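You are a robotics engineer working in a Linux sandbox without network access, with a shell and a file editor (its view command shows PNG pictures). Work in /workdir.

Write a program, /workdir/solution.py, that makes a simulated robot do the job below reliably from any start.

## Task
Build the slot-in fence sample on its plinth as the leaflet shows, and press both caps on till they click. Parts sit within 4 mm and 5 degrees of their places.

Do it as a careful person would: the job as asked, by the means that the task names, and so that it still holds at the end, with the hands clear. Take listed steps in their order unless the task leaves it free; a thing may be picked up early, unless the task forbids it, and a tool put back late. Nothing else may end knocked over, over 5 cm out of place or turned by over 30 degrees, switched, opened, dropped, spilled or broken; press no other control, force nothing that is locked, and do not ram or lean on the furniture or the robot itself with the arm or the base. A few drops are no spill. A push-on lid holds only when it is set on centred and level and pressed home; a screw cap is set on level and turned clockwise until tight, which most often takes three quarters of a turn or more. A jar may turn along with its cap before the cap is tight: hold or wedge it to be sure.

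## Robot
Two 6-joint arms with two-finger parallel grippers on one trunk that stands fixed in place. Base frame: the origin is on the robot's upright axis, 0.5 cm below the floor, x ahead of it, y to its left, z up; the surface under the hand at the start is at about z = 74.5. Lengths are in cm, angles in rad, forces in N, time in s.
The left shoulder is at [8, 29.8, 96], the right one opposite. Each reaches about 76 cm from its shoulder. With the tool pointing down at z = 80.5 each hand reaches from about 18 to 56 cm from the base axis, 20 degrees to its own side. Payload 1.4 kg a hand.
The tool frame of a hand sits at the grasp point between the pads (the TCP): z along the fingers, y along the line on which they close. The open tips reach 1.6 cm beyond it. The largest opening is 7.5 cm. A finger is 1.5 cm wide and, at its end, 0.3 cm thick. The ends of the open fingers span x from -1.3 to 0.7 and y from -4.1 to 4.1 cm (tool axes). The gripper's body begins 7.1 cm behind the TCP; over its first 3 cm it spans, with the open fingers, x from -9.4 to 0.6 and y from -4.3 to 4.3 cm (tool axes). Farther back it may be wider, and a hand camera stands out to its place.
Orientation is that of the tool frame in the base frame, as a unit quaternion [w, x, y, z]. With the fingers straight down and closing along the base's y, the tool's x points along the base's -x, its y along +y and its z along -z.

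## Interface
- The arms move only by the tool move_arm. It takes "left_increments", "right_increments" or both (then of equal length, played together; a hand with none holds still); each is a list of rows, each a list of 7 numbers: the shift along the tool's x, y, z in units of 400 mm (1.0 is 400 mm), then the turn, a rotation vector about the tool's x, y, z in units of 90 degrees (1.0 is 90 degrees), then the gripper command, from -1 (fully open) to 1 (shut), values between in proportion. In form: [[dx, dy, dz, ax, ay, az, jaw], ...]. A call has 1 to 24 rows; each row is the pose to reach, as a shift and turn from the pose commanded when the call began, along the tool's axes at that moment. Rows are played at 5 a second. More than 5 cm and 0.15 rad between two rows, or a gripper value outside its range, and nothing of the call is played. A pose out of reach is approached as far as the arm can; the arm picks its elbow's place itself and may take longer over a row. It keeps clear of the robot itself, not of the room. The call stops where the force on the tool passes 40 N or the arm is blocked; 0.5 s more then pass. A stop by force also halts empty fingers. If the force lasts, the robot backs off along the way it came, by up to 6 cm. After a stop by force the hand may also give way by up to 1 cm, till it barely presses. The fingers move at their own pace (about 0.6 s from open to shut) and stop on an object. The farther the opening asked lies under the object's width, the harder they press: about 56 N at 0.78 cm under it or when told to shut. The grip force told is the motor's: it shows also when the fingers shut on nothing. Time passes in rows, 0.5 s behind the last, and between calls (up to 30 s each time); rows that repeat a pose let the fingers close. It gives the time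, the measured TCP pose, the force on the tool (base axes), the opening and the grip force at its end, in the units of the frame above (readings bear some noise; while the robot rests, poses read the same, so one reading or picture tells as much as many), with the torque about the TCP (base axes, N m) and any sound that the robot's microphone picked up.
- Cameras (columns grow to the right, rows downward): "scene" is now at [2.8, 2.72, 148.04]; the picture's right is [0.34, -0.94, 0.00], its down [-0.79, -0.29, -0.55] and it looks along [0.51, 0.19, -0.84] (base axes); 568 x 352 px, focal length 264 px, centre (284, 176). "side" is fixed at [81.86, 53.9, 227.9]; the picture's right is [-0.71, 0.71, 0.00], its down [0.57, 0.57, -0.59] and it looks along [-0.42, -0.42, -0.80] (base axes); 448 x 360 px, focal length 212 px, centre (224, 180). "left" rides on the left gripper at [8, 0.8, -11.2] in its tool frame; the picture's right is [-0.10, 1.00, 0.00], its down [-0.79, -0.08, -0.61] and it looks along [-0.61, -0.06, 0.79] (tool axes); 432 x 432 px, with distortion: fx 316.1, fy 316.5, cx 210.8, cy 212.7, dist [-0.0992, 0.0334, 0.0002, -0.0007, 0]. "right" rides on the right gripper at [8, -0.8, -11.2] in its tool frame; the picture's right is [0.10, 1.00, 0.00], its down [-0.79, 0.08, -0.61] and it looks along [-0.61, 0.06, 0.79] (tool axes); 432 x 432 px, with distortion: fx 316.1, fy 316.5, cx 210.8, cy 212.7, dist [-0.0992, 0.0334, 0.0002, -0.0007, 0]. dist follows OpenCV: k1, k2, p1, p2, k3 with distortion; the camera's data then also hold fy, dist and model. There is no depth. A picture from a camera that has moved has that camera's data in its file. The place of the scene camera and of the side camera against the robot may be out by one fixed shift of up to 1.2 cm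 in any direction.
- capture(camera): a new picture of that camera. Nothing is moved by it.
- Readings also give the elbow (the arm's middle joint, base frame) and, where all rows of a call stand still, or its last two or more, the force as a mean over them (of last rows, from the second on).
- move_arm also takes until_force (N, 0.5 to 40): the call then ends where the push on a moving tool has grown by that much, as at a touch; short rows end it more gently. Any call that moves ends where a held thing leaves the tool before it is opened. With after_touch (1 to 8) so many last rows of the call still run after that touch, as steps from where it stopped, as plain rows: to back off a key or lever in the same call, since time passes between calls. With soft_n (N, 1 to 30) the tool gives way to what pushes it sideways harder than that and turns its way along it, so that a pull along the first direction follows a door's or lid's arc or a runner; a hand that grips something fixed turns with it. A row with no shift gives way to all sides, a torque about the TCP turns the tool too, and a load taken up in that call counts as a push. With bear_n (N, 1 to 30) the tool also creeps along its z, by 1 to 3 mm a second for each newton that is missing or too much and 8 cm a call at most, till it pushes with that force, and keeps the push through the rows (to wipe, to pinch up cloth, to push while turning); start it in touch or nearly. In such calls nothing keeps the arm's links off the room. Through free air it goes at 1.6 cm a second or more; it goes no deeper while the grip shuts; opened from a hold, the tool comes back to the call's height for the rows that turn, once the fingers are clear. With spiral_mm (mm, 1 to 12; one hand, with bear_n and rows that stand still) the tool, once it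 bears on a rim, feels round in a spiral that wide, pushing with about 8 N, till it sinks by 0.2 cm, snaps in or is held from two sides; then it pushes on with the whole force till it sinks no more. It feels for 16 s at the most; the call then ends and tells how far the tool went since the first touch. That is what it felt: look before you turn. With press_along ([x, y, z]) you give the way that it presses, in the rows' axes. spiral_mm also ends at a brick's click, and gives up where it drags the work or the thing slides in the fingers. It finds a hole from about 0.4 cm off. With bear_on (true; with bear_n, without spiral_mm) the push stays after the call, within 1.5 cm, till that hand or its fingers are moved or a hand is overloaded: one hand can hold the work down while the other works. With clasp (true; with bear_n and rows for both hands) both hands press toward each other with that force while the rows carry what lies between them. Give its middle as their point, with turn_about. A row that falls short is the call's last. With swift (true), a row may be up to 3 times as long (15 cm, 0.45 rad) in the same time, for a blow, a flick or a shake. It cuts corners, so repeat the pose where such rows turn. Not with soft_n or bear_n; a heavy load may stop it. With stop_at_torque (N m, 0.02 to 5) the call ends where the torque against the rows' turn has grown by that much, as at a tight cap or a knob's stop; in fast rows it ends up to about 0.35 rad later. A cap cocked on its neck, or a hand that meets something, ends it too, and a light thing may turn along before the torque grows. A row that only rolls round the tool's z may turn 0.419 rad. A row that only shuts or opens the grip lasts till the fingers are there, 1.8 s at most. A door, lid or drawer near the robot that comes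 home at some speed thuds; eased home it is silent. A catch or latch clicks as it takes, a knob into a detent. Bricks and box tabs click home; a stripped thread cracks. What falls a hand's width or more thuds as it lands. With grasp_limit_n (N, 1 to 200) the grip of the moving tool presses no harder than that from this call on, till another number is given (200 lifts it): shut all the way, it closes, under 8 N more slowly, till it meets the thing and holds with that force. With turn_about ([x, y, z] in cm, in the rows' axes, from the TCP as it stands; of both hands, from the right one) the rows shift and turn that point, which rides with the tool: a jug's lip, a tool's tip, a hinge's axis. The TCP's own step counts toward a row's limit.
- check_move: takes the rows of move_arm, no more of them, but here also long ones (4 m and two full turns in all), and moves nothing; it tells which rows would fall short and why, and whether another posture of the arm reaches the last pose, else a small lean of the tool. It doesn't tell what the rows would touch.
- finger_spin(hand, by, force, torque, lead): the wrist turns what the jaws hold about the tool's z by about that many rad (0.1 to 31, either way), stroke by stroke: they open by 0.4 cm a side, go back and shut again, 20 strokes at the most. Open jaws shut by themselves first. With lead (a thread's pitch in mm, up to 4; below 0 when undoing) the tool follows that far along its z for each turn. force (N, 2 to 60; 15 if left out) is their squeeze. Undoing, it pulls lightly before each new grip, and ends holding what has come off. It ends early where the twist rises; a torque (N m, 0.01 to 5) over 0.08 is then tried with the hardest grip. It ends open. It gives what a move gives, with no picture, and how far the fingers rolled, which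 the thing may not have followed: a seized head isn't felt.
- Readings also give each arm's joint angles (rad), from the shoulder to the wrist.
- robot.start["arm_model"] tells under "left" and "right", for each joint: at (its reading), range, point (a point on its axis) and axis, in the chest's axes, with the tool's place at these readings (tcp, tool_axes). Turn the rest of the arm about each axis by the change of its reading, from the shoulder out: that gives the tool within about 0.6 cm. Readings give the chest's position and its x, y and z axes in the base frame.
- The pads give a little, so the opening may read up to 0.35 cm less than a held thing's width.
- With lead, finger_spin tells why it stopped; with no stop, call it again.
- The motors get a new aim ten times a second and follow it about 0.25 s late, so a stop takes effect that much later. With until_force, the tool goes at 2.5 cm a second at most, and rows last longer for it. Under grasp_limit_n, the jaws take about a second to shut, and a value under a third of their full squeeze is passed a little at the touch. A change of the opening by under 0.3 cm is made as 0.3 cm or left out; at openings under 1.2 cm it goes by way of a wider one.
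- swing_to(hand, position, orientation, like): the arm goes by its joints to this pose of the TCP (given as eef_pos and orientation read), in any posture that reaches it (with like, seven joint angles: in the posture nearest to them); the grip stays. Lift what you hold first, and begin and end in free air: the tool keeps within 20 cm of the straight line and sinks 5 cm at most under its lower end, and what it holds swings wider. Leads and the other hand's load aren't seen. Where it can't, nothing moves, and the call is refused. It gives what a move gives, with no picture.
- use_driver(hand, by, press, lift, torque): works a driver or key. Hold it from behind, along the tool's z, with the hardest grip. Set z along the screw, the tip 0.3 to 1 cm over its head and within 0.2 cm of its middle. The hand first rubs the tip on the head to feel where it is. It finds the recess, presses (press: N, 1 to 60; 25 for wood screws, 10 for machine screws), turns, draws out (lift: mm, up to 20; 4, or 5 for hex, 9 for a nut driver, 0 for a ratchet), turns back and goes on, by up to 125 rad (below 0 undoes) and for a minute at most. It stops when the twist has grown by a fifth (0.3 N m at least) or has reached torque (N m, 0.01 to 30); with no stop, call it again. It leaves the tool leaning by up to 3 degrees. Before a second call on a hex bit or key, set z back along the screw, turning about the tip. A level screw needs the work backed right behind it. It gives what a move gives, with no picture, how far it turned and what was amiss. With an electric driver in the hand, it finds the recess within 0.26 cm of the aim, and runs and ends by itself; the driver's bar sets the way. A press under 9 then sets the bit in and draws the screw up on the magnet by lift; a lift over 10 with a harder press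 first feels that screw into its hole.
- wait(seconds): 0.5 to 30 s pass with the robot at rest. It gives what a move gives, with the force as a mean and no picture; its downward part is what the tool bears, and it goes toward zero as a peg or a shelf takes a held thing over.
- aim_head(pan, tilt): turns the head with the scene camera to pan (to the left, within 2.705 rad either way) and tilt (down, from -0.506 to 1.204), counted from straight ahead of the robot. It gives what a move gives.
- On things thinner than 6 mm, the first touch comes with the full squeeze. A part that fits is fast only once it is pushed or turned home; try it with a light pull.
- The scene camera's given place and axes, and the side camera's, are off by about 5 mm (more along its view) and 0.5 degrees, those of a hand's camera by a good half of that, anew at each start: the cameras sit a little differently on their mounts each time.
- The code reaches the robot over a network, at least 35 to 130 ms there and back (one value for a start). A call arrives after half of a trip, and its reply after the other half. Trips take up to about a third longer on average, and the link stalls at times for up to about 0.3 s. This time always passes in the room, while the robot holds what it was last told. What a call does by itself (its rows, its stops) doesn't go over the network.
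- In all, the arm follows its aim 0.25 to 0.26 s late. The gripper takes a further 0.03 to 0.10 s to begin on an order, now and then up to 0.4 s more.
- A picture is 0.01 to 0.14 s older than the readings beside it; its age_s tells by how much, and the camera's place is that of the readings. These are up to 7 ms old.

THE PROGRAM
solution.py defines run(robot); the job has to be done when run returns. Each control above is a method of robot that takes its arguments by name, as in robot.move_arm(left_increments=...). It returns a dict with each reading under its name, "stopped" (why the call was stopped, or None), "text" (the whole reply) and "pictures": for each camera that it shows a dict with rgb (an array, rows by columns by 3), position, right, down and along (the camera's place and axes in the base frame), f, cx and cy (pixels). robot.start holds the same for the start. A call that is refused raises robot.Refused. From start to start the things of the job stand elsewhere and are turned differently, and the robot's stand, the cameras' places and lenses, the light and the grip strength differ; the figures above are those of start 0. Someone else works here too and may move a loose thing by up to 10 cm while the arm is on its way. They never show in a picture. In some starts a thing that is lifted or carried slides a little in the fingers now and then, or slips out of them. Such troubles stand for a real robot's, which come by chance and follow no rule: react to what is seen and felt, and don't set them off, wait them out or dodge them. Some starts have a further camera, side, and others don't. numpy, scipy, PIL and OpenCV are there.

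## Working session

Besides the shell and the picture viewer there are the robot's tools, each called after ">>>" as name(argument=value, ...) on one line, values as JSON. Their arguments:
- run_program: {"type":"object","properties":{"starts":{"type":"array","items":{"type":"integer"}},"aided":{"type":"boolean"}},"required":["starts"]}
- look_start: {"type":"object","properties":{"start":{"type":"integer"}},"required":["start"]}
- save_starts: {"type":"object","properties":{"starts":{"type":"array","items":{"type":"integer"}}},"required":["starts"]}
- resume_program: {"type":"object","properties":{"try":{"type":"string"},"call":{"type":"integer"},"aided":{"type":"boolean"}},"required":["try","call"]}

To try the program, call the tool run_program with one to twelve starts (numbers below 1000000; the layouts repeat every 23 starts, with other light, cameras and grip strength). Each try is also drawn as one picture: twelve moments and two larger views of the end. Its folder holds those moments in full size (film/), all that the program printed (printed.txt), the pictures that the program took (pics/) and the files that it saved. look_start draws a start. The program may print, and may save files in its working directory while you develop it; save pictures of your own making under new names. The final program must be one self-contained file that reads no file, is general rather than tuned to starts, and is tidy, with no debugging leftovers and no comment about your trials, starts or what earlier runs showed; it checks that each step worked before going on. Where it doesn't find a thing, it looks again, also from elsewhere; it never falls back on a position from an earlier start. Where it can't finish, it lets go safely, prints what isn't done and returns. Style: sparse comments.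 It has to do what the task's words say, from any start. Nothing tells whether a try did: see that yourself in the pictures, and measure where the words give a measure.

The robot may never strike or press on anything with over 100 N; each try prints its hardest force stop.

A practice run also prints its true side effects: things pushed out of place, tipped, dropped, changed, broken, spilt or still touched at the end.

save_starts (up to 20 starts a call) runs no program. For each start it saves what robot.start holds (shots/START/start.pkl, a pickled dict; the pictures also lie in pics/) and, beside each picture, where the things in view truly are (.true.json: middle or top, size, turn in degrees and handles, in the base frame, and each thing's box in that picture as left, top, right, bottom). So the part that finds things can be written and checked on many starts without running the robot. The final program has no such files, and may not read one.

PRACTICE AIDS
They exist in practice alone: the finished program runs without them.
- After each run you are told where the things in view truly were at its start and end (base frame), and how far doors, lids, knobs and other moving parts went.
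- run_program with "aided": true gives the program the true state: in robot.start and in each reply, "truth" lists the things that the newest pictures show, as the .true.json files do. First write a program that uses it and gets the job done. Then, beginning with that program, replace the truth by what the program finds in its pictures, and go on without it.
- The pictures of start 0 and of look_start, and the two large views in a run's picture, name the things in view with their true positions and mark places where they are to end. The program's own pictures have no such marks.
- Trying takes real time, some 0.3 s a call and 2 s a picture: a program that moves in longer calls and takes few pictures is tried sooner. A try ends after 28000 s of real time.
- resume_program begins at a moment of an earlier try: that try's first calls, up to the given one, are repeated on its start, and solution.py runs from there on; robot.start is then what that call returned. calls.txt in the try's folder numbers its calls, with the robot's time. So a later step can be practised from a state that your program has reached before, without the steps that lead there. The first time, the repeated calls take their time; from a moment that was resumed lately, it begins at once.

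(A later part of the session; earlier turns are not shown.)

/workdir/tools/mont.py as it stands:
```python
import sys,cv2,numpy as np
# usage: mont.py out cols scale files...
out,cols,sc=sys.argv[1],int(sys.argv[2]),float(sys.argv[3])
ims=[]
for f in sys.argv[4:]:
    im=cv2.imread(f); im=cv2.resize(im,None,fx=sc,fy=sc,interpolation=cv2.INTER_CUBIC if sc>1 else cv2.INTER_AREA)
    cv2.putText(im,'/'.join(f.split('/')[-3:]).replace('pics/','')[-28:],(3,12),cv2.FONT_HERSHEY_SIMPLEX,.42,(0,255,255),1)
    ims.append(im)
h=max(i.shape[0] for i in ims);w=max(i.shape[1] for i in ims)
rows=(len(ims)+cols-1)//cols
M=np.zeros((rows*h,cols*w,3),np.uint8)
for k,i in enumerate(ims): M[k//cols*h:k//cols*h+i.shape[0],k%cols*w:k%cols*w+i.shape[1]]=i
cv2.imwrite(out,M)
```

View /workdir/v/a.png

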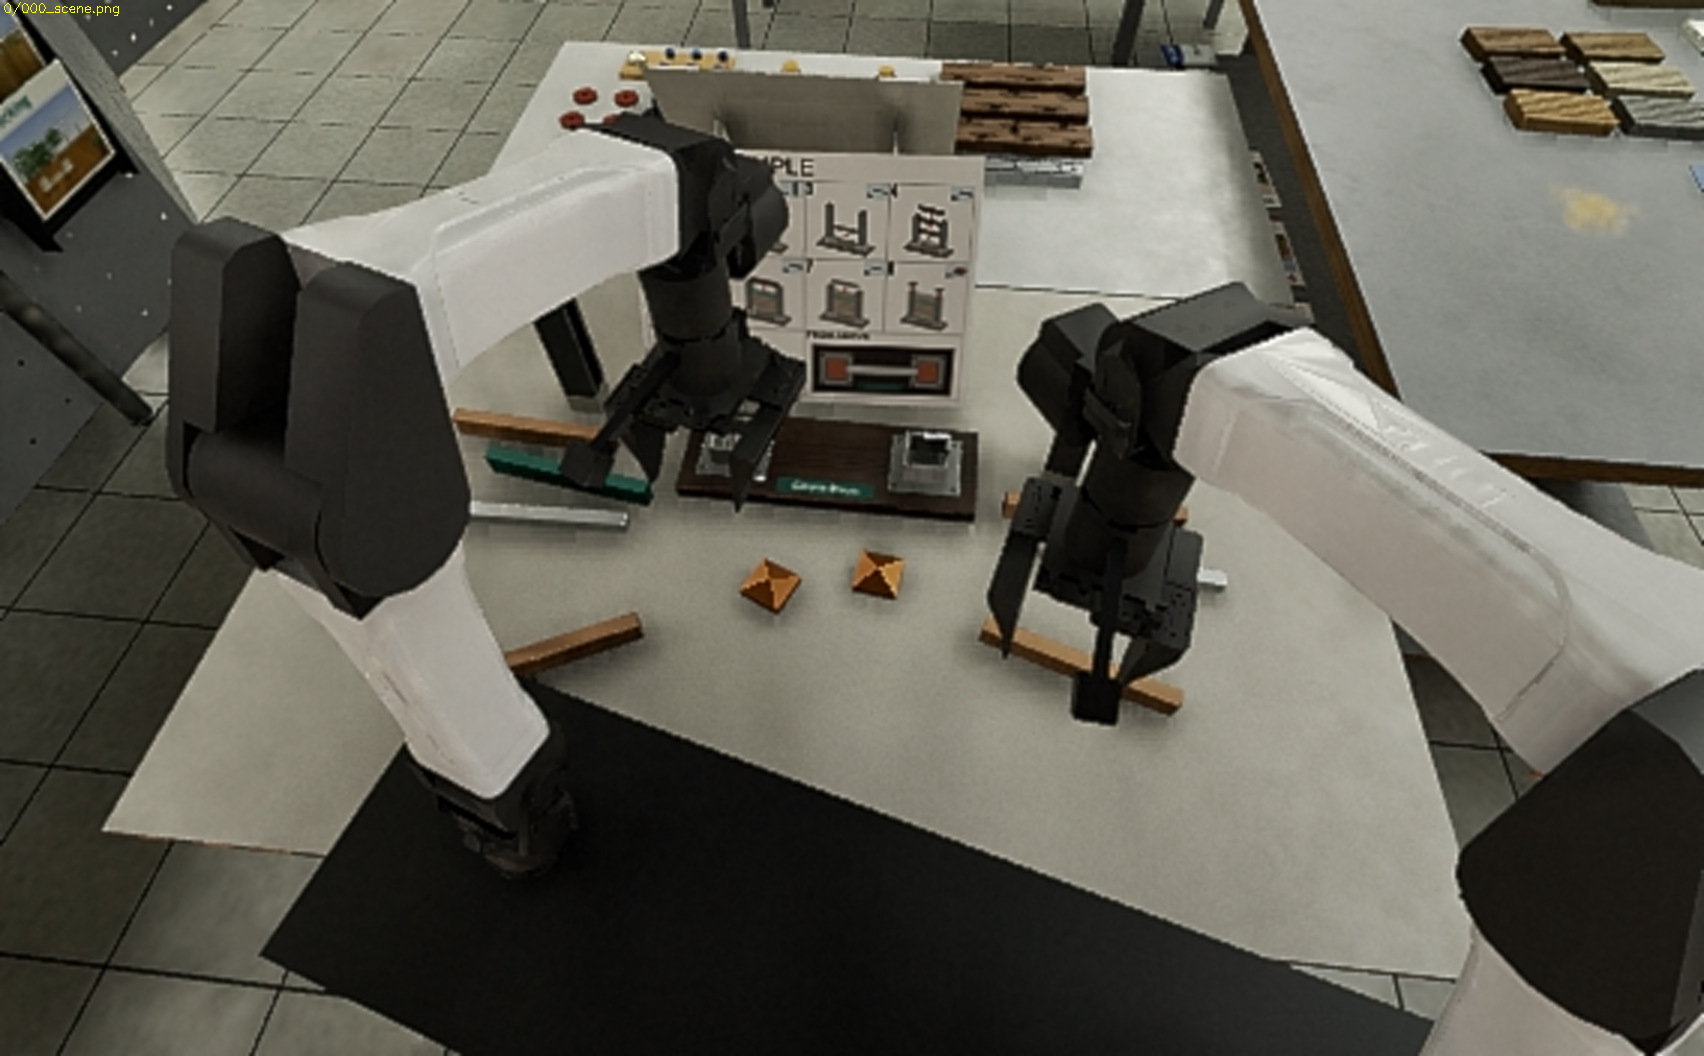

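View /workdir/v/b.png

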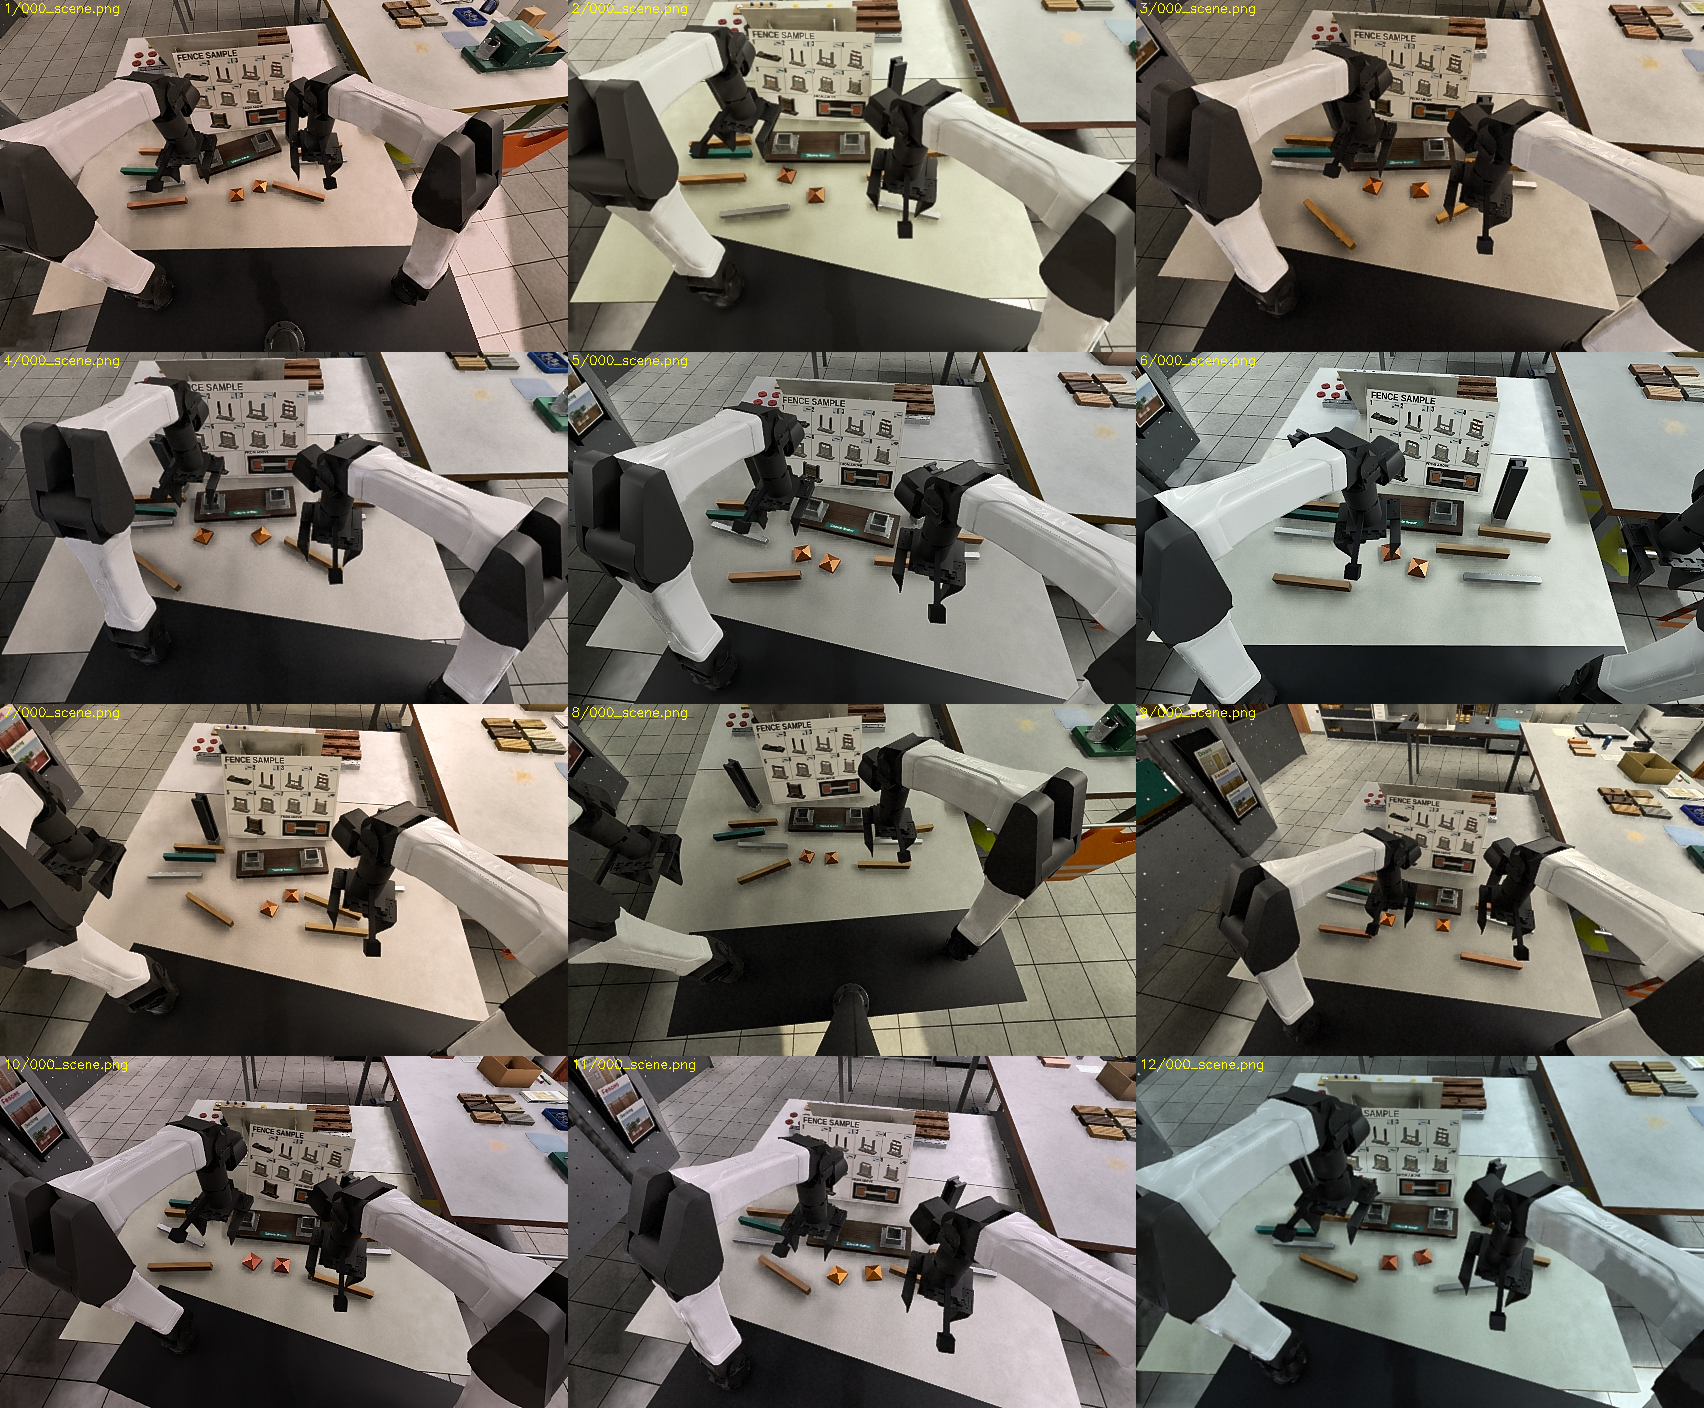

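```bash
cd /workdir; cat > tools/stats.py <<'E'
import json,glob,pickle,numpy as np
def truth(i):
    seen={}
    for c in ['scene','side','left','right']:
        try: t=json.load(open(f'shots/{i}/pics/000_{c}.true.json'))
        except: continue
        for th in t['things']:
            seen[(th['name'],tuple(th['centre']))]=th
    return list(seen.values())
if __name__=='__main__':
  for i in range(25):
    s=pickle.load(open(f'shots/{i}/start.pkl','rb'))
    T=truth(i)
    print('==',i,list(s['pictures']),s['left_eef_pos'],s['right_eef_pos'],s['chest position'],s['pictures']['scene']['f'],s['pictures']['scene']['position'],s['pictures']['left']['f'])
    print('   '+' | '.join(f"{t['name'].split()[-1] if 'slat' not in t['name'] else t['name'].split()[0]} {t['centre'][0]:.0f},{t['centre'][1]:.0f} y{t['yaw']:.0f}"+(f" T{t['tilt']}" if t['tilt'] else '') for t in sorted(T,key=lambda t:t['name'])))
    print('   ',{t['name'].split()[-1]:t['size'] for t in T}, T[0]['foot_top_z'])
E
python3 tools/stats.py; python3 -c "
import cv2
ims=[]
for i,(x0,y0,x1,y1) in [(6,(215,25,380,180)),(7,(205,40,370,195))]:
    im=cv2.imread(f'shots/{i}/pics/000_scene.png')[y0:y1,x0:x1]
    ims.append(cv2.resize(im,None,fx=5,fy=5,interpolation=cv2.INTER_CUBIC))
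cv2.imwrite('v/a.png',cv2.hconcat(ims))"
```

```text
== 0 ['scene', 'right', 'left', 'side'] [32.77, 27.32, 97.07] [27.48, -2.37, 97.03] [0.02, 0.01, 96.01] 263.8 [  2.8    2.72 148.04] 316.1
   plinth 53,24 y-76 | rail 36,52 y-75 | rail 52,-10 y-83 | leaflet 70,34 y-73 | post 53,56 y-74 | post 62,-1 y-93 | larch 38,-8 y-94 | larch 21,42 y-49 | larch 57,-6 y-76 | larch 46,59 y-79 | cap 37,24 y-101 | cap 42,14 y-83 | teal 41,52 y-85
    {'plinth': [33.5, 11.8, 5.4], 'post': [3.9, 3.9, 22.4], 'rail': [19.6, 1.8, 1.8], 'slat': [19.6, 1.8, 3.0], 'cap': [4.6, 4.6, 2.2], 'leaflet': [38.9, 17.8, 24.6]} [74.5, 79.9]
== 1 ['scene', 'right', 'left', 'side'] [32.01, 23.44, 96.07] [32.56, -8.25, 96.18] [-0.0, 0.0, 95.99] 220.7 [ 2.8600e+00 -9.0000e-02  1.4763e+02] 316.1
   plinth 56,17 y-68 | rail 41,46 y-81 | rail 52,-16 y-87 | post 69,45 y-69 | post 63,-4 y-60 | larch 38,-6 y-109 | larch 34,43 y-84 | larch 57,-15 y-78 | larch 56,47 y-91 | cap 38,16 y-83 | cap 41,8 y-98 | teal 47,50 y-93
    {'plinth': [33.1, 11.7, 5.3], 'post': [3.9, 3.9, 22.1], 'rail': [19.3, 1.7, 1.7], 'slat': [19.3, 1.7, 2.9], 'cap': [4.6, 4.6, 2.1]} [73.6, 79.0]
== 2 ['scene', 'right', 'left', 'side'] [34.55, 34.51, 96.07] [27.17, -1.17, 96.23] [0.0, -0.01, 96.01] 278.4 [  2.82   1.74 147.78] 316.1
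   plinth 54,25 y-78 | rail 28,37 y-70 | rail 38,-5 y-91 | leaflet 75,32 y-81 | post 57,55 y-96 | post 74,5 y-57 | larch 49,-1 y-72 | larch 35,54 y-74 | larch 58,-8 y-71 | larch 48,58 y-71 | cap 42,32 y-92 | cap 37,21 y-75 | teal 44,56 y-76
    {'plinth': [33.5, 11.8, 5.4], 'post': [3.9, 3.9, 22.4], 'rail': [19.6, 1.8, 1.8], 'slat': [19.6, 1.8, 3.0], 'cap': [4.6, 4.6, 2.2], 'leaflet': [39.2, 18.0, 24.8]} [73.6, 79.0]
== 3 ['scene', 'right', 'left', 'side'] [34.36, 19.38, 96.17] [26.35, -6.53, 96.27] [-0.0, 0.01, 96.0] 263.3 [  3.13   1.33 148.  ] 316.1
   plinth 56,16 y-78 | rail 45,48 y-86 | rail 51,-18 y-84 | post 62,40 y-122 | post 62,-7 y-80 | larch 41,-7 y-52 | larch 27,32 y-120 | larch 58,-16 y-85 | larch 56,47 y-84 | cap 42,23 y-100 | cap 44,8 y-74 | teal 50,49 y-80
    {'plinth': [35.8, 12.6, 5.8], 'post': [4.2, 4.2, 23.9], 'rail': [21.0, 1.9, 1.9], 'slat': [21.0, 1.9, 3.2], 'cap': [4.9, 4.9, 2.3]} [73.6, 79.4]
== 4 ['scene', 'right', 'left', 'side'] [37.12, 28.89, 95.85] [27.11, -2.87, 96.07] [0.01, -0.0, 96.0] 270.0 [  3.01   1.15 147.86] 316.1
   plinth 54,23 y-76 | rail 41,54 y-76 | rail 52,-8 y-74 | leaflet 76,27 y-79 | post 58,47 y-98 | post 67,-6 y-68 | larch 38,-2 y-113 | larch 26,44 y-115 | larch 60,-11 y-82 | larch 51,53 y-79 | cap 40,33 y-102 | cap 43,15 y-43 | teal 46,54 y-85
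    {'plinth': [33.4, 11.8, 5.4], 'post': [3.9, 3.9, 22.3], 'rail': [19.5, 1.8, 1.8], 'slat': [19.5, 1.8, 2.9], 'cap': [4.6, 4.6, 2.2], 'leaflet': [43.5, 20.0, 27.5]} [73.4, 78.8]
== 5 ['scene', 'right', 'left', 'side'] [35.31, 26.13, 97.23] [26.77, -6.17, 97.31] [0.0, -0.01, 96.01] 273.1 [  3.42   1.8  148.42] 316.1
   plinth 56,16 y-93 | rail 44,48 y-96 | rail 50,-17 y-80 | post 62,46 y-97 | post 63,-7 y-51 | larch 45,-6 y-83 | larch 32,34 y-74 | larch 57,-18 y-83 | larch 55,51 y-81 | cap 42,26 y-64 | cap 40,17 y-105 | teal 50,52 y-82
    {'plinth': [34.3, 12.1, 5.6], 'post': [4.0, 4.0, 22.9], 'rail': [20.1, 1.8, 1.8], 'slat': [20.1, 1.8, 3.0], 'cap': [4.7, 4.7, 2.2]} [74.8, 80.3]
== 6 ['scene', 'right', 'left', 'side'] [31.74, 9.96, 96.77] [25.66, -47.05, 96.42] [0.01, 0.01, 95.99] 278.2 [3.5000e+00 2.0000e-02 1.4828e+02] 316.1
   plinth 60,4 y-97 | rail 51,35 y-97 | rail 36,-24 y-93 | post 69,34 y-124 | post 58,-26 y-94 | larch 45,-16 y-96 | larch 35,30 y-96 | larch 51,-29 y-98 | larch 62,36 y-95 | cap 45,8 y-78 | cap 40,0 y-103 | teal 58,36 y-97
    {'plinth': [36.8, 13.0, 6.0], 'post': [4.3, 4.3, 24.6], 'rail': [21.5, 1.9, 1.9], 'slat': [21.5, 1.9, 3.2], 'cap': [5.1, 5.1, 2.4]} [74.0, 79.9]
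== 7 ['scene', 'right', 'left', 'side'] [22.58, 50.04, 99.1] [26.22, -7.19, 98.28] [-0.01, 0.01, 96.01] 254.7 [  2.98   1.73 147.93] 316.1
   plinth 57,14 y-74 | rail 44,50 y-77 | rail 53,-19 y-81 | post 62,42 y-93 | post 67,-15 y-93 | larch 35,-8 y-84 | larch 34,33 y-111 | larch 43,-5 y-102 | larch 56,46 y-81 | cap 38,14 y-104 | cap 44,8 y-79 | teal 52,47 y-80
    {'plinth': [32.1, 11.3, 5.2], 'post': [3.8, 3.8, 21.4], 'rail': [18.8, 1.7, 1.7], 'slat': [18.8, 1.7, 2.8], 'cap': [4.4, 4.4, 2.1]} [73.3, 78.5]
== 8 ['scene', 'right', 'left', 'side'] [27.24, 45.27, 96.26] [30.85, -12.45, 96.5] [-0.02, 0.0, 96.01] 214.7 [  1.92  -0.59 146.84] 316.1
   plinth 61,3 y-96 | rail 51,30 y-97 | rail 48,-23 y-94 | post 70,34 y-117 | post 68,-24 y-87 | larch 38,-16 y-96 | larch 39,28 y-70 | larch 52,-28 y-86 | larch 61,34 y-91 | cap 44,13 y-115 | cap 43,3 y-87 | teal 56,39 y-85
    {'plinth': [32.8, 11.6, 5.3], 'post': [3.9, 3.9, 21.9], 'rail': [19.2, 1.7, 1.7], 'slat': [19.2, 1.7, 2.9], 'cap': [4.5, 4.5, 2.1]} [73.9, 79.3]
== 9 ['scene', 'right', 'left', 'side'] [30.83, 12.71, 95.65] [29.68, -15.32, 98.49] [0.01, 0.01, 96.0] 212.1 [  3.98   1.04 148.95] 316.1
   plinth 56,8 y-93 | rail 50,38 y-96 | rail 47,-26 y-102 | post 68,32 y-111 | post 62,-21 y-121 | larch 32,-19 y-94 | larch 36,34 y-91 | larch 53,-25 y-92 | larch 62,39 y-96 | cap 43,20 y-99 | cap 44,-2 y-90 | teal 56,41 y-98
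    {'plinth': [35.0, 12.3, 5.7], 'post': [4.1, 4.1, 23.3], 'rail': [20.5, 1.9, 1.9], 'slat': [20.5, 1.9, 3.1], 'cap': [4.8, 4.8, 2.3]} [73.0, 78.7]
== 10 ['scene', 'right', 'left', 'side'] [28.23, 27.93, 99.98] [27.24, -1.29, 96.12] [-0.01, -0.01, 96.01] 234.1 [  3.03   2.48 148.2 ] 316.1
   plinth 52,21 y-79 | rail 38,55 y-97 | rail 52,-11 y-76 | post 62,50 y-49 | post 62,-0 y-39 | larch 36,-6 y-92 | larch 26,47 y-71 | larch 58,-12 y-67 | larch 48,56 y-78 | cap 36,25 y-107 | cap 38,15 y-80 | teal 52,57 y-79
    {'plinth': [36.1, 12.7, 5.8], 'post': [4.2, 4.2, 24.1], 'rail': [21.1, 1.9, 1.9], 'slat': [21.1, 1.9, 3.2], 'cap': [5.0, 5.0, 2.3]} [73.4, 79.2]
== 11 ['scene', 'right', 'left', 'side'] [33.18, 21.83, 96.55] [26.45, -6.19, 96.59] [-0.01, -0.01, 96.0] 252.8 [  3.39   2.52 148.61] 316.1
   plinth 56,16 y-82 | rail 44,48 y-82 | rail 54,-19 y-84 | post 65,39 y-64 | post 68,-10 y-46 | larch 46,-7 y-97 | larch 35,35 y-106 | larch 58,-18 y-80 | larch 57,50 y-80 | cap 40,19 y-106 | cap 44,8 y-69 | teal 50,50 y-91
    {'plinth': [35.6, 12.6, 5.8], 'post': [4.2, 4.2, 23.8], 'rail': [20.8, 1.9, 1.9], 'slat': [20.8, 1.9, 3.1], 'cap': [4.9, 4.9, 2.3]} [73.9, 79.7]
== 12 ['scene', 'right', 'left', 'side'] [29.19, 26.84, 101.18] [27.05, -5.0, 95.75] [-0.0, 0.01, 96.01] 283.0 [  3.2    2.21 148.28] 316.1
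   plinth 56,20 y-80 | rail 38,48 y-78 | rail 39,-3 y-69 | post 56,55 y-78 | post 67,-3 y-46 | larch 52,-15 y-90 | larch 32,38 y-97 | larch 61,-12 y-93 | larch 49,48 y-80 | cap 39,21 y-75 | cap 44,12 y-58 | teal 41,56 y-78
    {'plinth': [31.9, 11.3, 5.2], 'post': [3.8, 3.8, 21.3], 'rail': [18.7, 1.7, 1.7], 'slat': [18.7, 1.7, 2.8], 'cap': [4.4, 4.4, 2.1]} [73.3, 78.5]
== 13 ['scene', 'right', 'left', 'side'] [30.4, 14.18, 95.51] [30.99, -11.94, 95.66] [-0.0, -0.01, 95.97] 223.6 [ 3.7200e+00 -7.0000e-02  1.4854e+02] 316.1
   plinth 57,3 y-99 | rail 53,38 y-105 | rail 37,-12 y-93 | post 73,28 y-82 | post 58,-19 y-66 | larch 31,-13 y-104 | larch 42,32 y-80 | larch 53,-32 y-101 | larch 66,33 y-97 | cap 45,6 y-105 | cap 44,-2 y-97 | teal 58,34 y-100
    {'plinth': [32.8, 11.6, 5.3], 'post': [3.9, 3.9, 21.9], 'rail': [19.2, 1.7, 1.7], 'slat': [19.2, 1.7, 2.9], 'cap': [4.5, 4.5, 2.1]} [73.1, 78.4]
== 14 ['scene', 'right', 'left', 'side'] [34.07, 20.52, 96.9] [32.36, -9.05, 96.94] [-0.0, -0.0, 96.0] 289.7 [  3.44   1.17 148.31] 316.1
   plinth 58,13 y-82 | rail 45,45 y-89 | rail 49,-21 y-88 | post 66,39 y-109 | post 63,-12 y-59 | larch 38,-14 y-119 | larch 38,41 y-98 | larch 55,-18 y-93 | larch 59,47 y-99 | cap 46,17 y-89 | cap 43,4 y-104 | teal 53,45 y-84
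    {'plinth': [35.1, 12.4, 5.7], 'post': [4.1, 4.1, 23.4], 'rail': [20.5, 1.9, 1.9], 'slat': [20.5, 1.9, 3.1], 'cap': [4.9, 4.9, 2.3]} [74.3, 80.0]
== 15 ['scene', 'right', 'left', 'side'] [32.25, 22.82, 101.25] [26.91, -5.89, 96.31] [-0.01, -0.0, 96.01] 231.3 [  2.86   1.91 147.86] 316.1
   plinth 54,15 y-81 | rail 33,36 y-97 | rail 49,-16 y-82 | post 63,40 y-80 | post 62,-13 y-70 | larch 38,-14 y-110 | larch 40,51 y-72 | larch 56,-16 y-75 | larch 55,46 y-71 | cap 40,16 y-77 | cap 44,6 y-83 | teal 50,47 y-87
    {'plinth': [31.6, 11.2, 5.1], 'post': [3.7, 3.7, 21.1], 'rail': [18.5, 1.7, 1.7], 'slat': [18.5, 1.7, 2.8], 'cap': [4.4, 4.4, 2.0]} [73.9, 79.0]
== 16 ['scene', 'right', 'left', 'side'] [35.48, 17.8, 96.12] [31.71, -10.71, 98.15] [-0.01, 0.01, 96.01] 282.7 [  2.82   0.99 147.64] 316.1
   plinth 58,8 y-85 | rail 48,42 y-87 | rail 48,-22 y-85 | post 73,33 y-114 | post 70,-21 y-54 | larch 32,-13 y-82 | larch 36,40 y-55 | larch 55,-22 y-87 | larch 64,41 y-98 | cap 40,15 y-126 | cap 42,5 y-87 | teal 55,42 y-81
    {'plinth': [34.8, 12.3, 5.6], 'post': [4.1, 4.1, 23.3], 'rail': [20.4, 1.8, 1.8], 'slat': [20.4, 1.8, 3.1], 'cap': [4.8, 4.8, 2.3]} [73.5, 79.2]
== 17 ['scene', 'right', 'left', 'side'] [24.23, 48.33, 102.13] [26.02, -7.73, 99.45] [0.01, -0.0, 96.01] 268.5 [  3.5    1.39 148.42] 316.1
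   plinth 61,8 y-91 | rail 50,38 y-82 | rail 38,-12 y-93 | post 68,38 y-113 | post 61,-17 y-103 | larch 44,-11 y-87 | larch 40,43 y-108 | larch 50,-12 y-88 | larch 61,36 y-94 | cap 43,20 y-60 | cap 49,13 y-85 | teal 56,41 y-91
    {'plinth': [33.4, 11.8, 5.4], 'post': [3.9, 3.9, 22.3], 'rail': [19.5, 1.8, 1.8], 'slat': [19.5, 1.8, 2.9], 'cap': [4.6, 4.6, 2.2]} [74.0, 79.4]
== 18 ['scene', 'right', 'left', 'side'] [31.45, 23.76, 96.43] [26.36, -6.27, 96.62] [0.02, 0.03, 95.99] 249.6 [  3.24   1.49 148.15] 316.1
   plinth 54,17 y-83 | rail 42,44 y-89 | rail 52,-19 y-78 | post 66,46 y-98 | post 66,-7 y-101 | larch 42,-18 y-109 | larch 24,39 y-98 | larch 58,-14 y-75 | larch 59,49 y-76 | cap 39,26 y-87 | cap 44,9 y-58 | teal 48,45 y-74
    {'plinth': [31.4, 11.1, 5.1], 'post': [3.7, 3.7, 21.0], 'rail': [18.4, 1.7, 1.7], 'slat': [18.4, 1.7, 2.8], 'cap': [4.3, 4.3, 2.0]} [74.1, 79.2]
== 19 ['scene', 'right', 'left', 'side'] [30.77, 24.78, 99.36] [27.46, -2.38, 96.06] [-0.0, 0.02, 96.01] 268.1 [  2.     3.39 147.59] 316.1
   plinth 51,25 y-70 | rail 34,52 y-78 | rail 52,-12 y-82 | post 58,53 y-73 | post 62,2 y-64 | larch 36,-6 y-67 | larch 27,48 y-78 | larch 44,-10 y-74 | larch 45,57 y-75 | cap 35,26 y-98 | cap 42,13 y-61 | teal 40,53 y-69
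    {'plinth': [34.1, 12.0, 5.5], 'post': [4.0, 4.0, 22.8], 'rail': [20.0, 1.8, 1.8], 'slat': [20.0, 1.8, 3.0], 'cap': [4.7, 4.7, 2.2]} [73.5, 79.0]
== 20 ['scene', 'right', 'left', 'side'] [29.59, 26.53, 102.73] [27.04, -3.29, 95.96] [0.01, -0.02, 95.99] 285.2 [  2.21   3.02 147.62] 316.1
   plinth 53,24 y-81 | rail 27,48 y-87 | rail 53,-7 y-74 | post 57,48 y-83 | post 71,3 y-79 | larch 38,-7 y-96 | larch 32,50 y-78 | larch 63,-8 y-89 | larch 49,57 y-76 | cap 34,26 y-82 | cap 37,17 y-73 | teal 45,56 y-79
    {'plinth': [33.6, 11.9, 5.4], 'post': [4.0, 4.0, 22.4], 'rail': [19.7, 1.8, 1.8], 'slat': [19.7, 1.8, 3.0], 'cap': [4.6, 4.6, 2.2]} [73.4, 78.9]
== 21 ['scene', 'right', 'left', 'side'] [32.17, 21.83, 95.48] [32.61, -7.66, 95.48] [0.0, 0.01, 96.01] 232.9 [  3.28   0.67 148.07] 316.1
   plinth 53,16 y-89 | rail 45,49 y-91 | rail 48,-21 y-91 | leaflet 73,16 y-88 | post 64,43 y-60 | post 72,-12 y-70 | larch 36,-12 y-94 | larch 36,45 y-116 | larch 61,-16 y-49 | larch 58,47 y-86 | cap 38,19 y-89 | cap 42,6 y-112 | teal 53,46 y-84
    {'plinth': [31.9, 11.2, 5.2], 'post': [3.7, 3.7, 21.3], 'rail': [18.6, 1.7, 1.7], 'slat': [18.6, 1.7, 2.8], 'cap': [4.4, 4.4, 2.1], 'leaflet': [41.3, 18.9, 26.1]} [73.1, 78.2]
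== 22 ['scene', 'right', 'left', 'side'] [24.06, 48.77, 96.86] [26.79, -6.05, 97.0] [0.01, -0.01, 95.98] 268.0 [  3.26   1.38 148.16] 316.1
   plinth 57,13 y-83 | rail 54,44 y-81 | rail 38,-16 y-94 | post 72,40 y-64 | post 64,-20 y-59 | larch 45,-25 y-97 | larch 33,39 y-79 | larch 54,-22 y-105 | larch 60,43 y-90 | cap 43,16 y-89 | cap 41,8 y-54 | teal 64,44 y-86
    {'plinth': [35.2, 12.4, 5.7], 'post': [4.1, 4.1, 23.5], 'rail': [20.6, 1.9, 1.9], 'slat': [20.6, 1.9, 3.1], 'cap': [4.9, 4.9, 2.3]} [74.5, 80.2]
== 23 ['scene', 'right', 'left', 'side'] [27.8, 28.37, 96.96] [27.21, -2.22, 97.16] [0.0, 0.01, 96.03] 233.5 [  3.34   2.26 148.46] 316.1
   plinth 53,24 y-76 | rail 36,52 y-75 | rail 52,-10 y-83 | leaflet 70,34 y-73 | post 53,56 y-74 | post 62,-1 y-93 | larch 38,-8 y-94 | larch 21,42 y-49 | larch 57,-6 y-76 | larch 46,59 y-79 | cap 37,24 y-101 | cap 42,14 y-83 | teal 41,52 y-85
    {'plinth': [33.5, 11.8, 5.4], 'post': [3.9, 3.9, 22.4], 'rail': [19.6, 1.8, 1.8], 'slat': [19.6, 1.8, 3.0], 'cap': [4.6, 4.6, 2.2], 'leaflet': [38.9, 17.8, 24.6]} [74.5, 79.9]
== 24 ['scene', 'right', 'left', 'side'] [35.6, 28.88, 96.13] [26.71, -6.37, 96.15] [-0.0, 0.01, 96.0] 258.9 [  3.15   2.04 148.19] 316.1
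   plinth 56,17 y-68 | rail 41,46 y-81 | rail 52,-16 y-87 | post 69,45 y-69 | post 63,-4 y-60 | larch 38,-6 y-109 | larch 34,43 y-84 | larch 57,-15 y-78 | larch 56,47 y-91 | cap 38,16 y-83 | cap 41,8 y-98 | teal 47,50 y-93
    {'plinth': [33.1, 11.7, 5.3], 'post': [3.9, 3.9, 22.1], 'rail': [19.3, 1.7, 1.7], 'slat': [19.3, 1.7, 2.9], 'cap': [4.6, 4.6, 2.1]} [73.6, 79.0]
```

View /workdir/v/a.png

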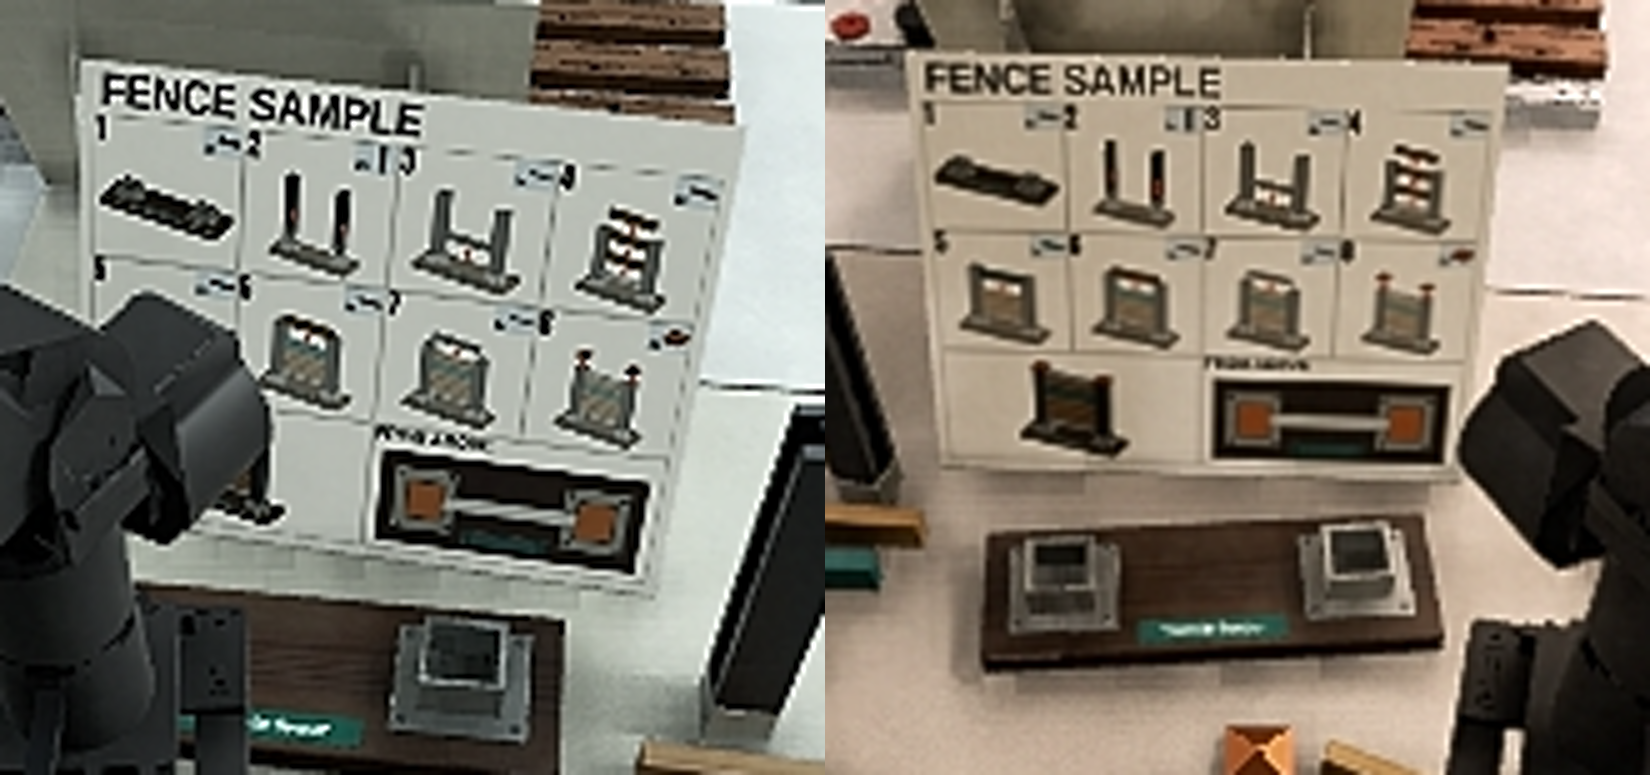

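```bash
cd /workdir; ls -R runs | head -30; python3 tools/mont.py v/a.png 2 1.6 runs/002_start1/pics/000_*.png; cat shots/1/pics/000_side.true.json | head -c 1500
```

```text
runs:
002_start1

runs/002_start1:
pics

runs/002_start1/pics:
000_left.json
000_left.png
000_right.json
000_right.png
000_scene.json
000_scene.png
000_side.json
000_side.png
{"time_s": 0.0, "things": [{"name": "fence plinth", "centre": [55.8, 17.4, 76.3], "size": [33.1, 11.7, 5.3], "yaw": -68.0, "tilt": 0, "foot_top_z": [73.6, 79.0], "box": [175, 216, 221, 268]}, {"name": "grooved post", "centre": [68.7, 45.1, 84.7], "size": [3.9, 3.9, 22.1], "yaw": -69.0, "tilt": 0, "foot_top_z": [73.6, 95.7], "box": [168, 271, 185, 300]}, {"name": "grooved post", "centre": [63.3, -4.2, 84.7], "size": [3.9, 3.9, 22.1], "yaw": -60.0, "tilt": 0, "foot_top_z": [73.6, 95.7], "box": [171, 190, 184, 218]}, {"name": "fence rail", "centre": [41.0, 45.5, 74.5], "size": [19.3, 1.7, 1.7], "yaw": -81.0, "tilt": 0, "foot_top_z": [73.6, 75.4], "box": [224, 264, 242, 300]}, {"name": "larch slat", "centre": [38.3, -5.9, 75.1], "size": [19.3, 1.7, 2.9], "yaw": -109.0, "tilt": 0, "foot_top_z": [73.6, 76.5]}, {"name": "larch slat", "centre": [34.3, 43.2, 75.1], "size": [19.3, 1.7, 2.9], "yaw": -84.0, "tilt": 0, "foot_top_z": [73.6, 76.5], "box": [236, 256, 253, 292]}, {"name": "larch slat", "centre": [56.8, -15.1, 75.1], "size": [19.3, 1.7, 2.9], "yaw": -78.0, "tilt": 0, "foot_top_z": [73.6, 76.5], "box": [182, 189, 194, 211]}, {"name": "teal slat", "centre": [47.1, 50.4, 75.1], "size": [19.3, 1.7, 2.9], "yaw": -93.0, "tilt": 0, "foot_top_z": [73.6, 76.5], "box": [219, 273, 230, 315]}, {"name": "larch slat", "centre": [56.4, 46.6, 75.1], "size": [19.3, 1.7, 2.9], "yaw": -91.0, "tilt": 0, "foot_top_z": [73.6, 76.5], "box": [200, 270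, 210, 312]}, {"name": "fence rail", "centre": [51
```

View /workdir/v/a.png

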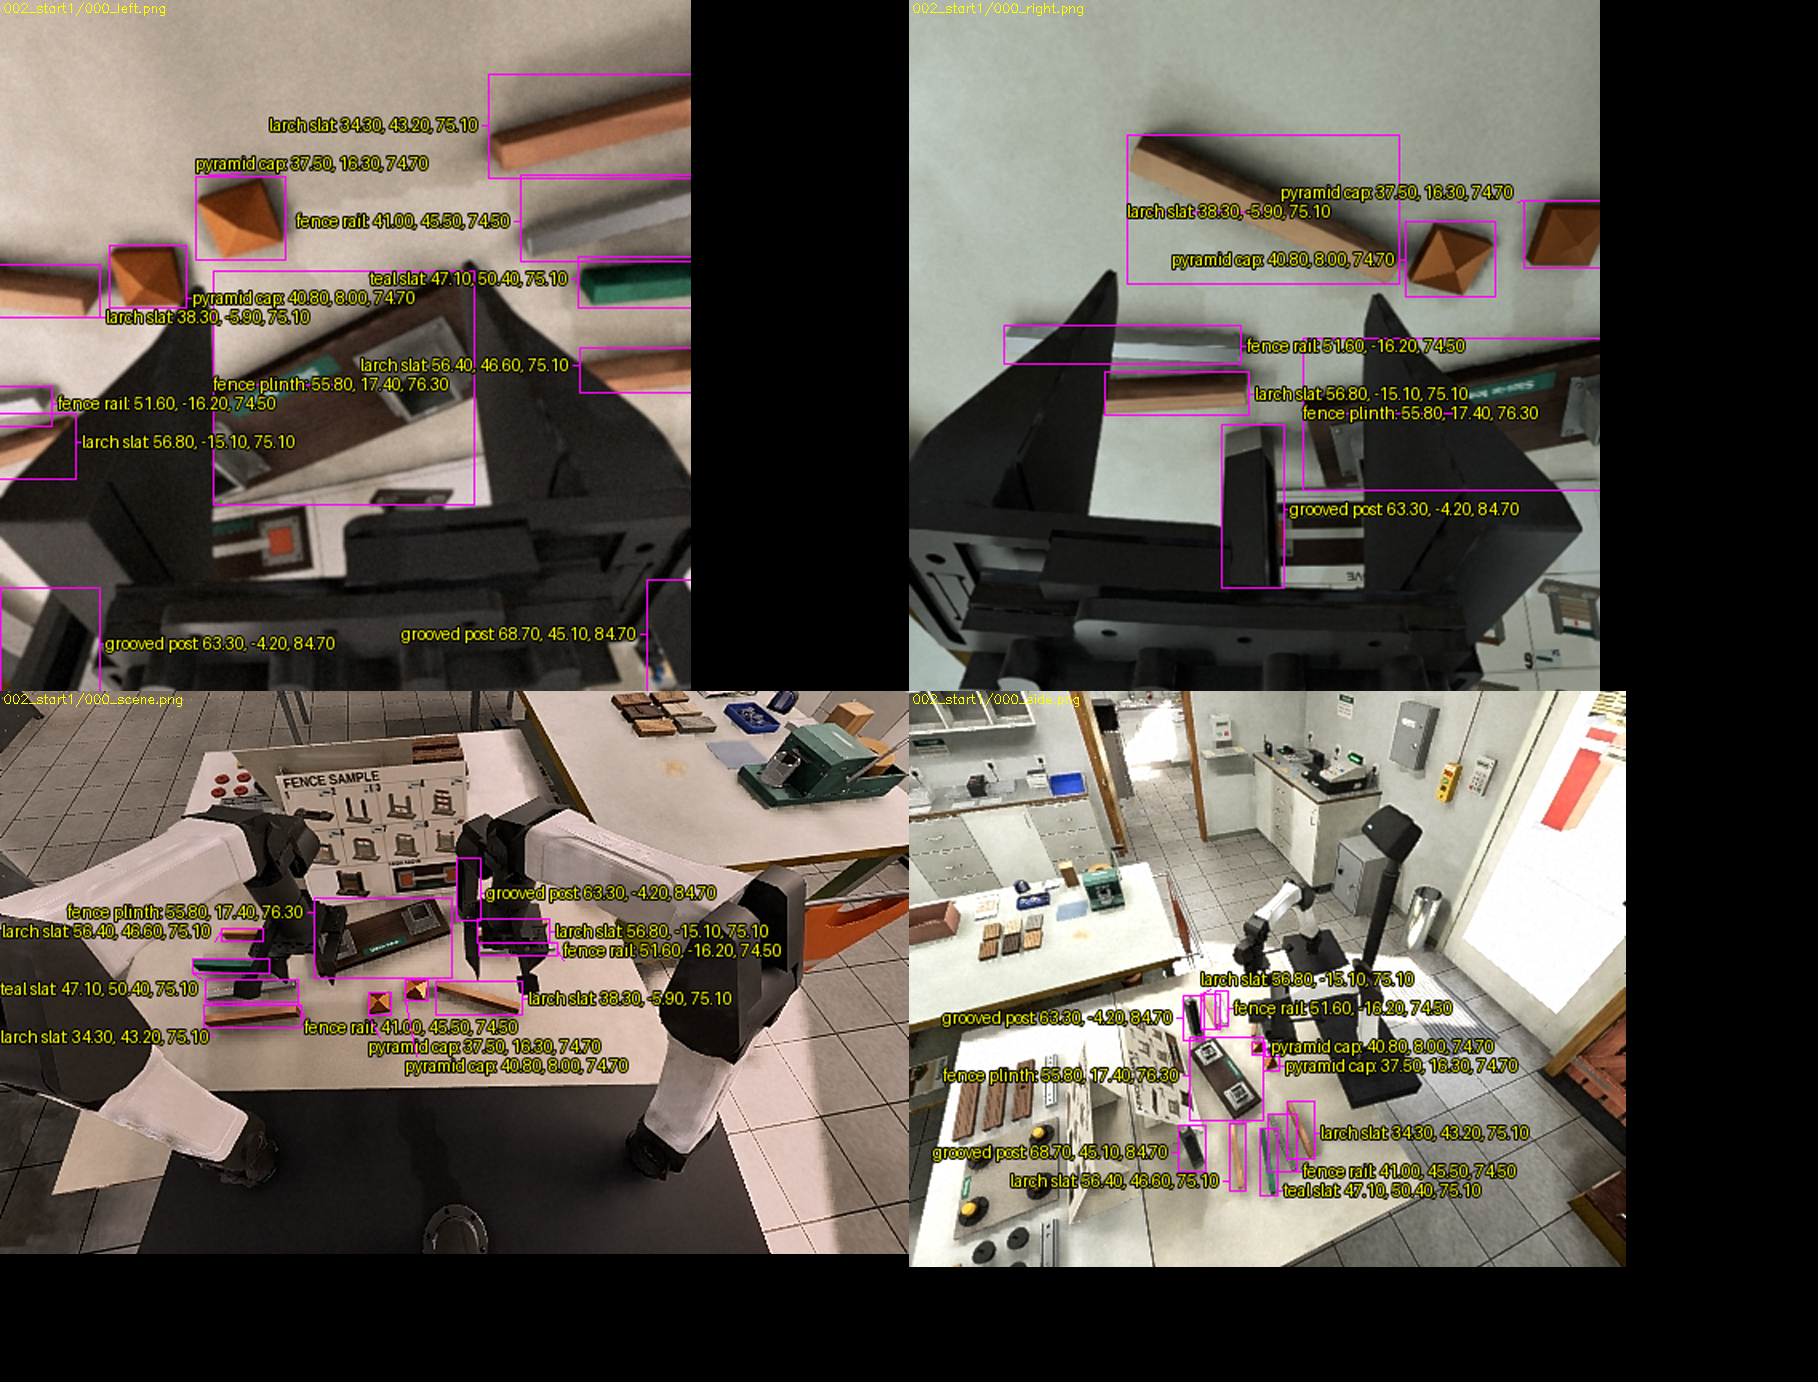

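```bash
cd /workdir; cat > tools/kin0.py <<'E'
import pickle,numpy as np
from scipy.spatial.transform import Rotation as Ro
np.set_printoptions(precision=3,suppress=True,linewidth=160)
def fk(m,q):
    T=np.eye(4); pts=[]
    for a,p,ax,qq in zip(m['at'],m['point'],m['axis'],q):
        p=np.array(p);ax=np.array(ax)
        pts.append((T[:3,:3]@p+T[:3,3],T[:3,:3]@ax))
        if np.linalg.norm(ax)<.5: continue
        R=Ro.from_rotvec(ax/np.linalg.norm(ax)*(qq-a)).as_matrix()
        D=np.eye(4);D[:3,:3]=R;D[:3,3]=p-R@p
        T=T@D
    return T[:3,:3]@np.array(m['tcp'])+T[:3,3],T[:3,:3]@np.array(m['tool_axes']).T,pts
for i in [0,1,7,12]:
    s=pickle.load(open(f'shots/{i}/start.pkl','rb'))
    for h in ['left','right']:
        p,R,pts=fk(s['arm_model'][h],[0,0,0,np.pi/2,np.pi/2,np.pi/2,0])
        print(i,h,p,R.ravel())
        print('    ',*[np.r_[a,b] for k,(a,b) in enumerate(pts) if k!=2])
E
python3 tools/kin0.py
```

```text
0 left [28.096 29.995  8.374] [-1.  0.  0.  0.  1. -0.  0. -0. -1.]
     [ 6.   30.   -4.09  0.    0.   -1.  ] [ 7.997 29.998  0.     0.     1.     0.   ] [ 8.    29.999 26.395  0.     1.    -0.   ] [32.503 29.992 32.405  0.     1.     0.   ] [36.45  30.001 24.999  1.    -0.     0.   ] [32.496 30.002 21.475 -0.     0.     1.   ]
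0 right [ 28.099 -29.996   8.368] [-1.  0.  0. -0.  1. -0. -0. -0. -1.]
     [  6.   -30.    -4.09   0.     0.     1.  ] [  8.003 -29.995  -0.     -0.      1.      0.   ] [  8.005 -29.996  26.401  -0.      1.     -0.   ] [ 32.505 -29.994  32.402  -0.      1.     -0.   ] [ 36.454 -30.     25.006  -1.     -0.     -0.   ] [ 32.501 -29.997  21.47    0.     -0.     -1.   ]
1 left [28.105 29.996  8.372] [-1.  0.  0.  0.  1.  0. -0. -0. -1.]
     [ 6.   30.   -4.09  0.    0.   -1.  ] [ 7.997 29.994  0.    -0.     1.     0.   ] [ 7.997 29.994 26.397 -0.     1.     0.   ] [32.503 29.995 32.402 -0.     1.     0.   ] [36.45  30.001 25.007  1.     0.     0.   ] [32.498 30.001 21.472 -0.    -0.     1.   ]
1 right [ 28.096 -29.994   8.37 ] [-1. -0. -0. -0.  1.  0.  0.  0. -1.]
     [  6.   -30.    -4.09   0.     0.     1.  ] [  8.001 -29.995   0.     -0.      1.      0.   ] [  8.004 -29.997  26.396  -0.      1.      0.   ] [ 32.501 -29.99   32.399  -0.      1.      0.   ] [ 36.446 -30.     25.003  -1.     -0.      0.   ] [ 32.5   -29.997  21.469  -0.      0.     -1.   ]
7 left [28.099 30.008  8.375] [-1. -0.  0.  0.  1.  0. -0.  0. -1.]
     [ 6.   30.   -4.09  0.    0.   -1.  ] [ 7.995 29.996  0.    -0.     1.     0.   ] [ 8.001 29.996 26.4   -0.     1.    -0.   ] [32.5   29.996 32.397 -0.     1.    -0.   ] [36.453 30.003 25.003  1.     0.     0.   ] [32.496 29.998 21.467 -0.    -0.     1.   ]
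7 right [ 28.1   -30.003   8.372] [-1. -0. -0. -0.  1.  0. -0.  0. -1.]
     [  6.   -30.    -4.09   0.     0.     1.  ] [  7.996 -29.996   0.      0.      1.      0.   ] [  7.999 -29.996  26.398   0.      1.      0.   ] [ 32.502 -29.998  32.398   0.      1.      0.   ] [ 36.451 -30.002  25.004  -1.     -0.      0.   ] [ 32.502 -29.999  21.476  -0.      0.     -1.   ]
12 left [28.099 30.001  8.365] [-1. -0. -0. -0.  1.  0.  0.  0. -1.]
     [ 6.   30.   -4.09  0.    0.   -1.  ] [ 8.003 30.002  0.    -0.     1.     0.   ] [ 8.    30.    26.405 -0.     1.    -0.   ] [32.497 30.002 32.399 -0.     1.    -0.   ] [36.456 29.997 24.997  1.     0.    -0.   ] [32.499 30.001 21.468  0.    -0.     1.   ]
12 right [ 28.102 -30.005   8.376] [-1.  0.  0. -0.  1. -0. -0. -0. -1.]
     [  6.   -30.    -4.09   0.     0.     1.  ] [  8.001 -29.998   0.     -0.      1.      0.   ] [  8.001 -30.003  26.396  -0.      1.     -0.   ] [ 32.501 -29.995  32.397  -0.      1.      0.   ] [ 36.445 -29.998  25.004  -1.     -0.     -0.   ] [ 32.504 -29.999  21.476   0.     -0.     -1.   ]
```

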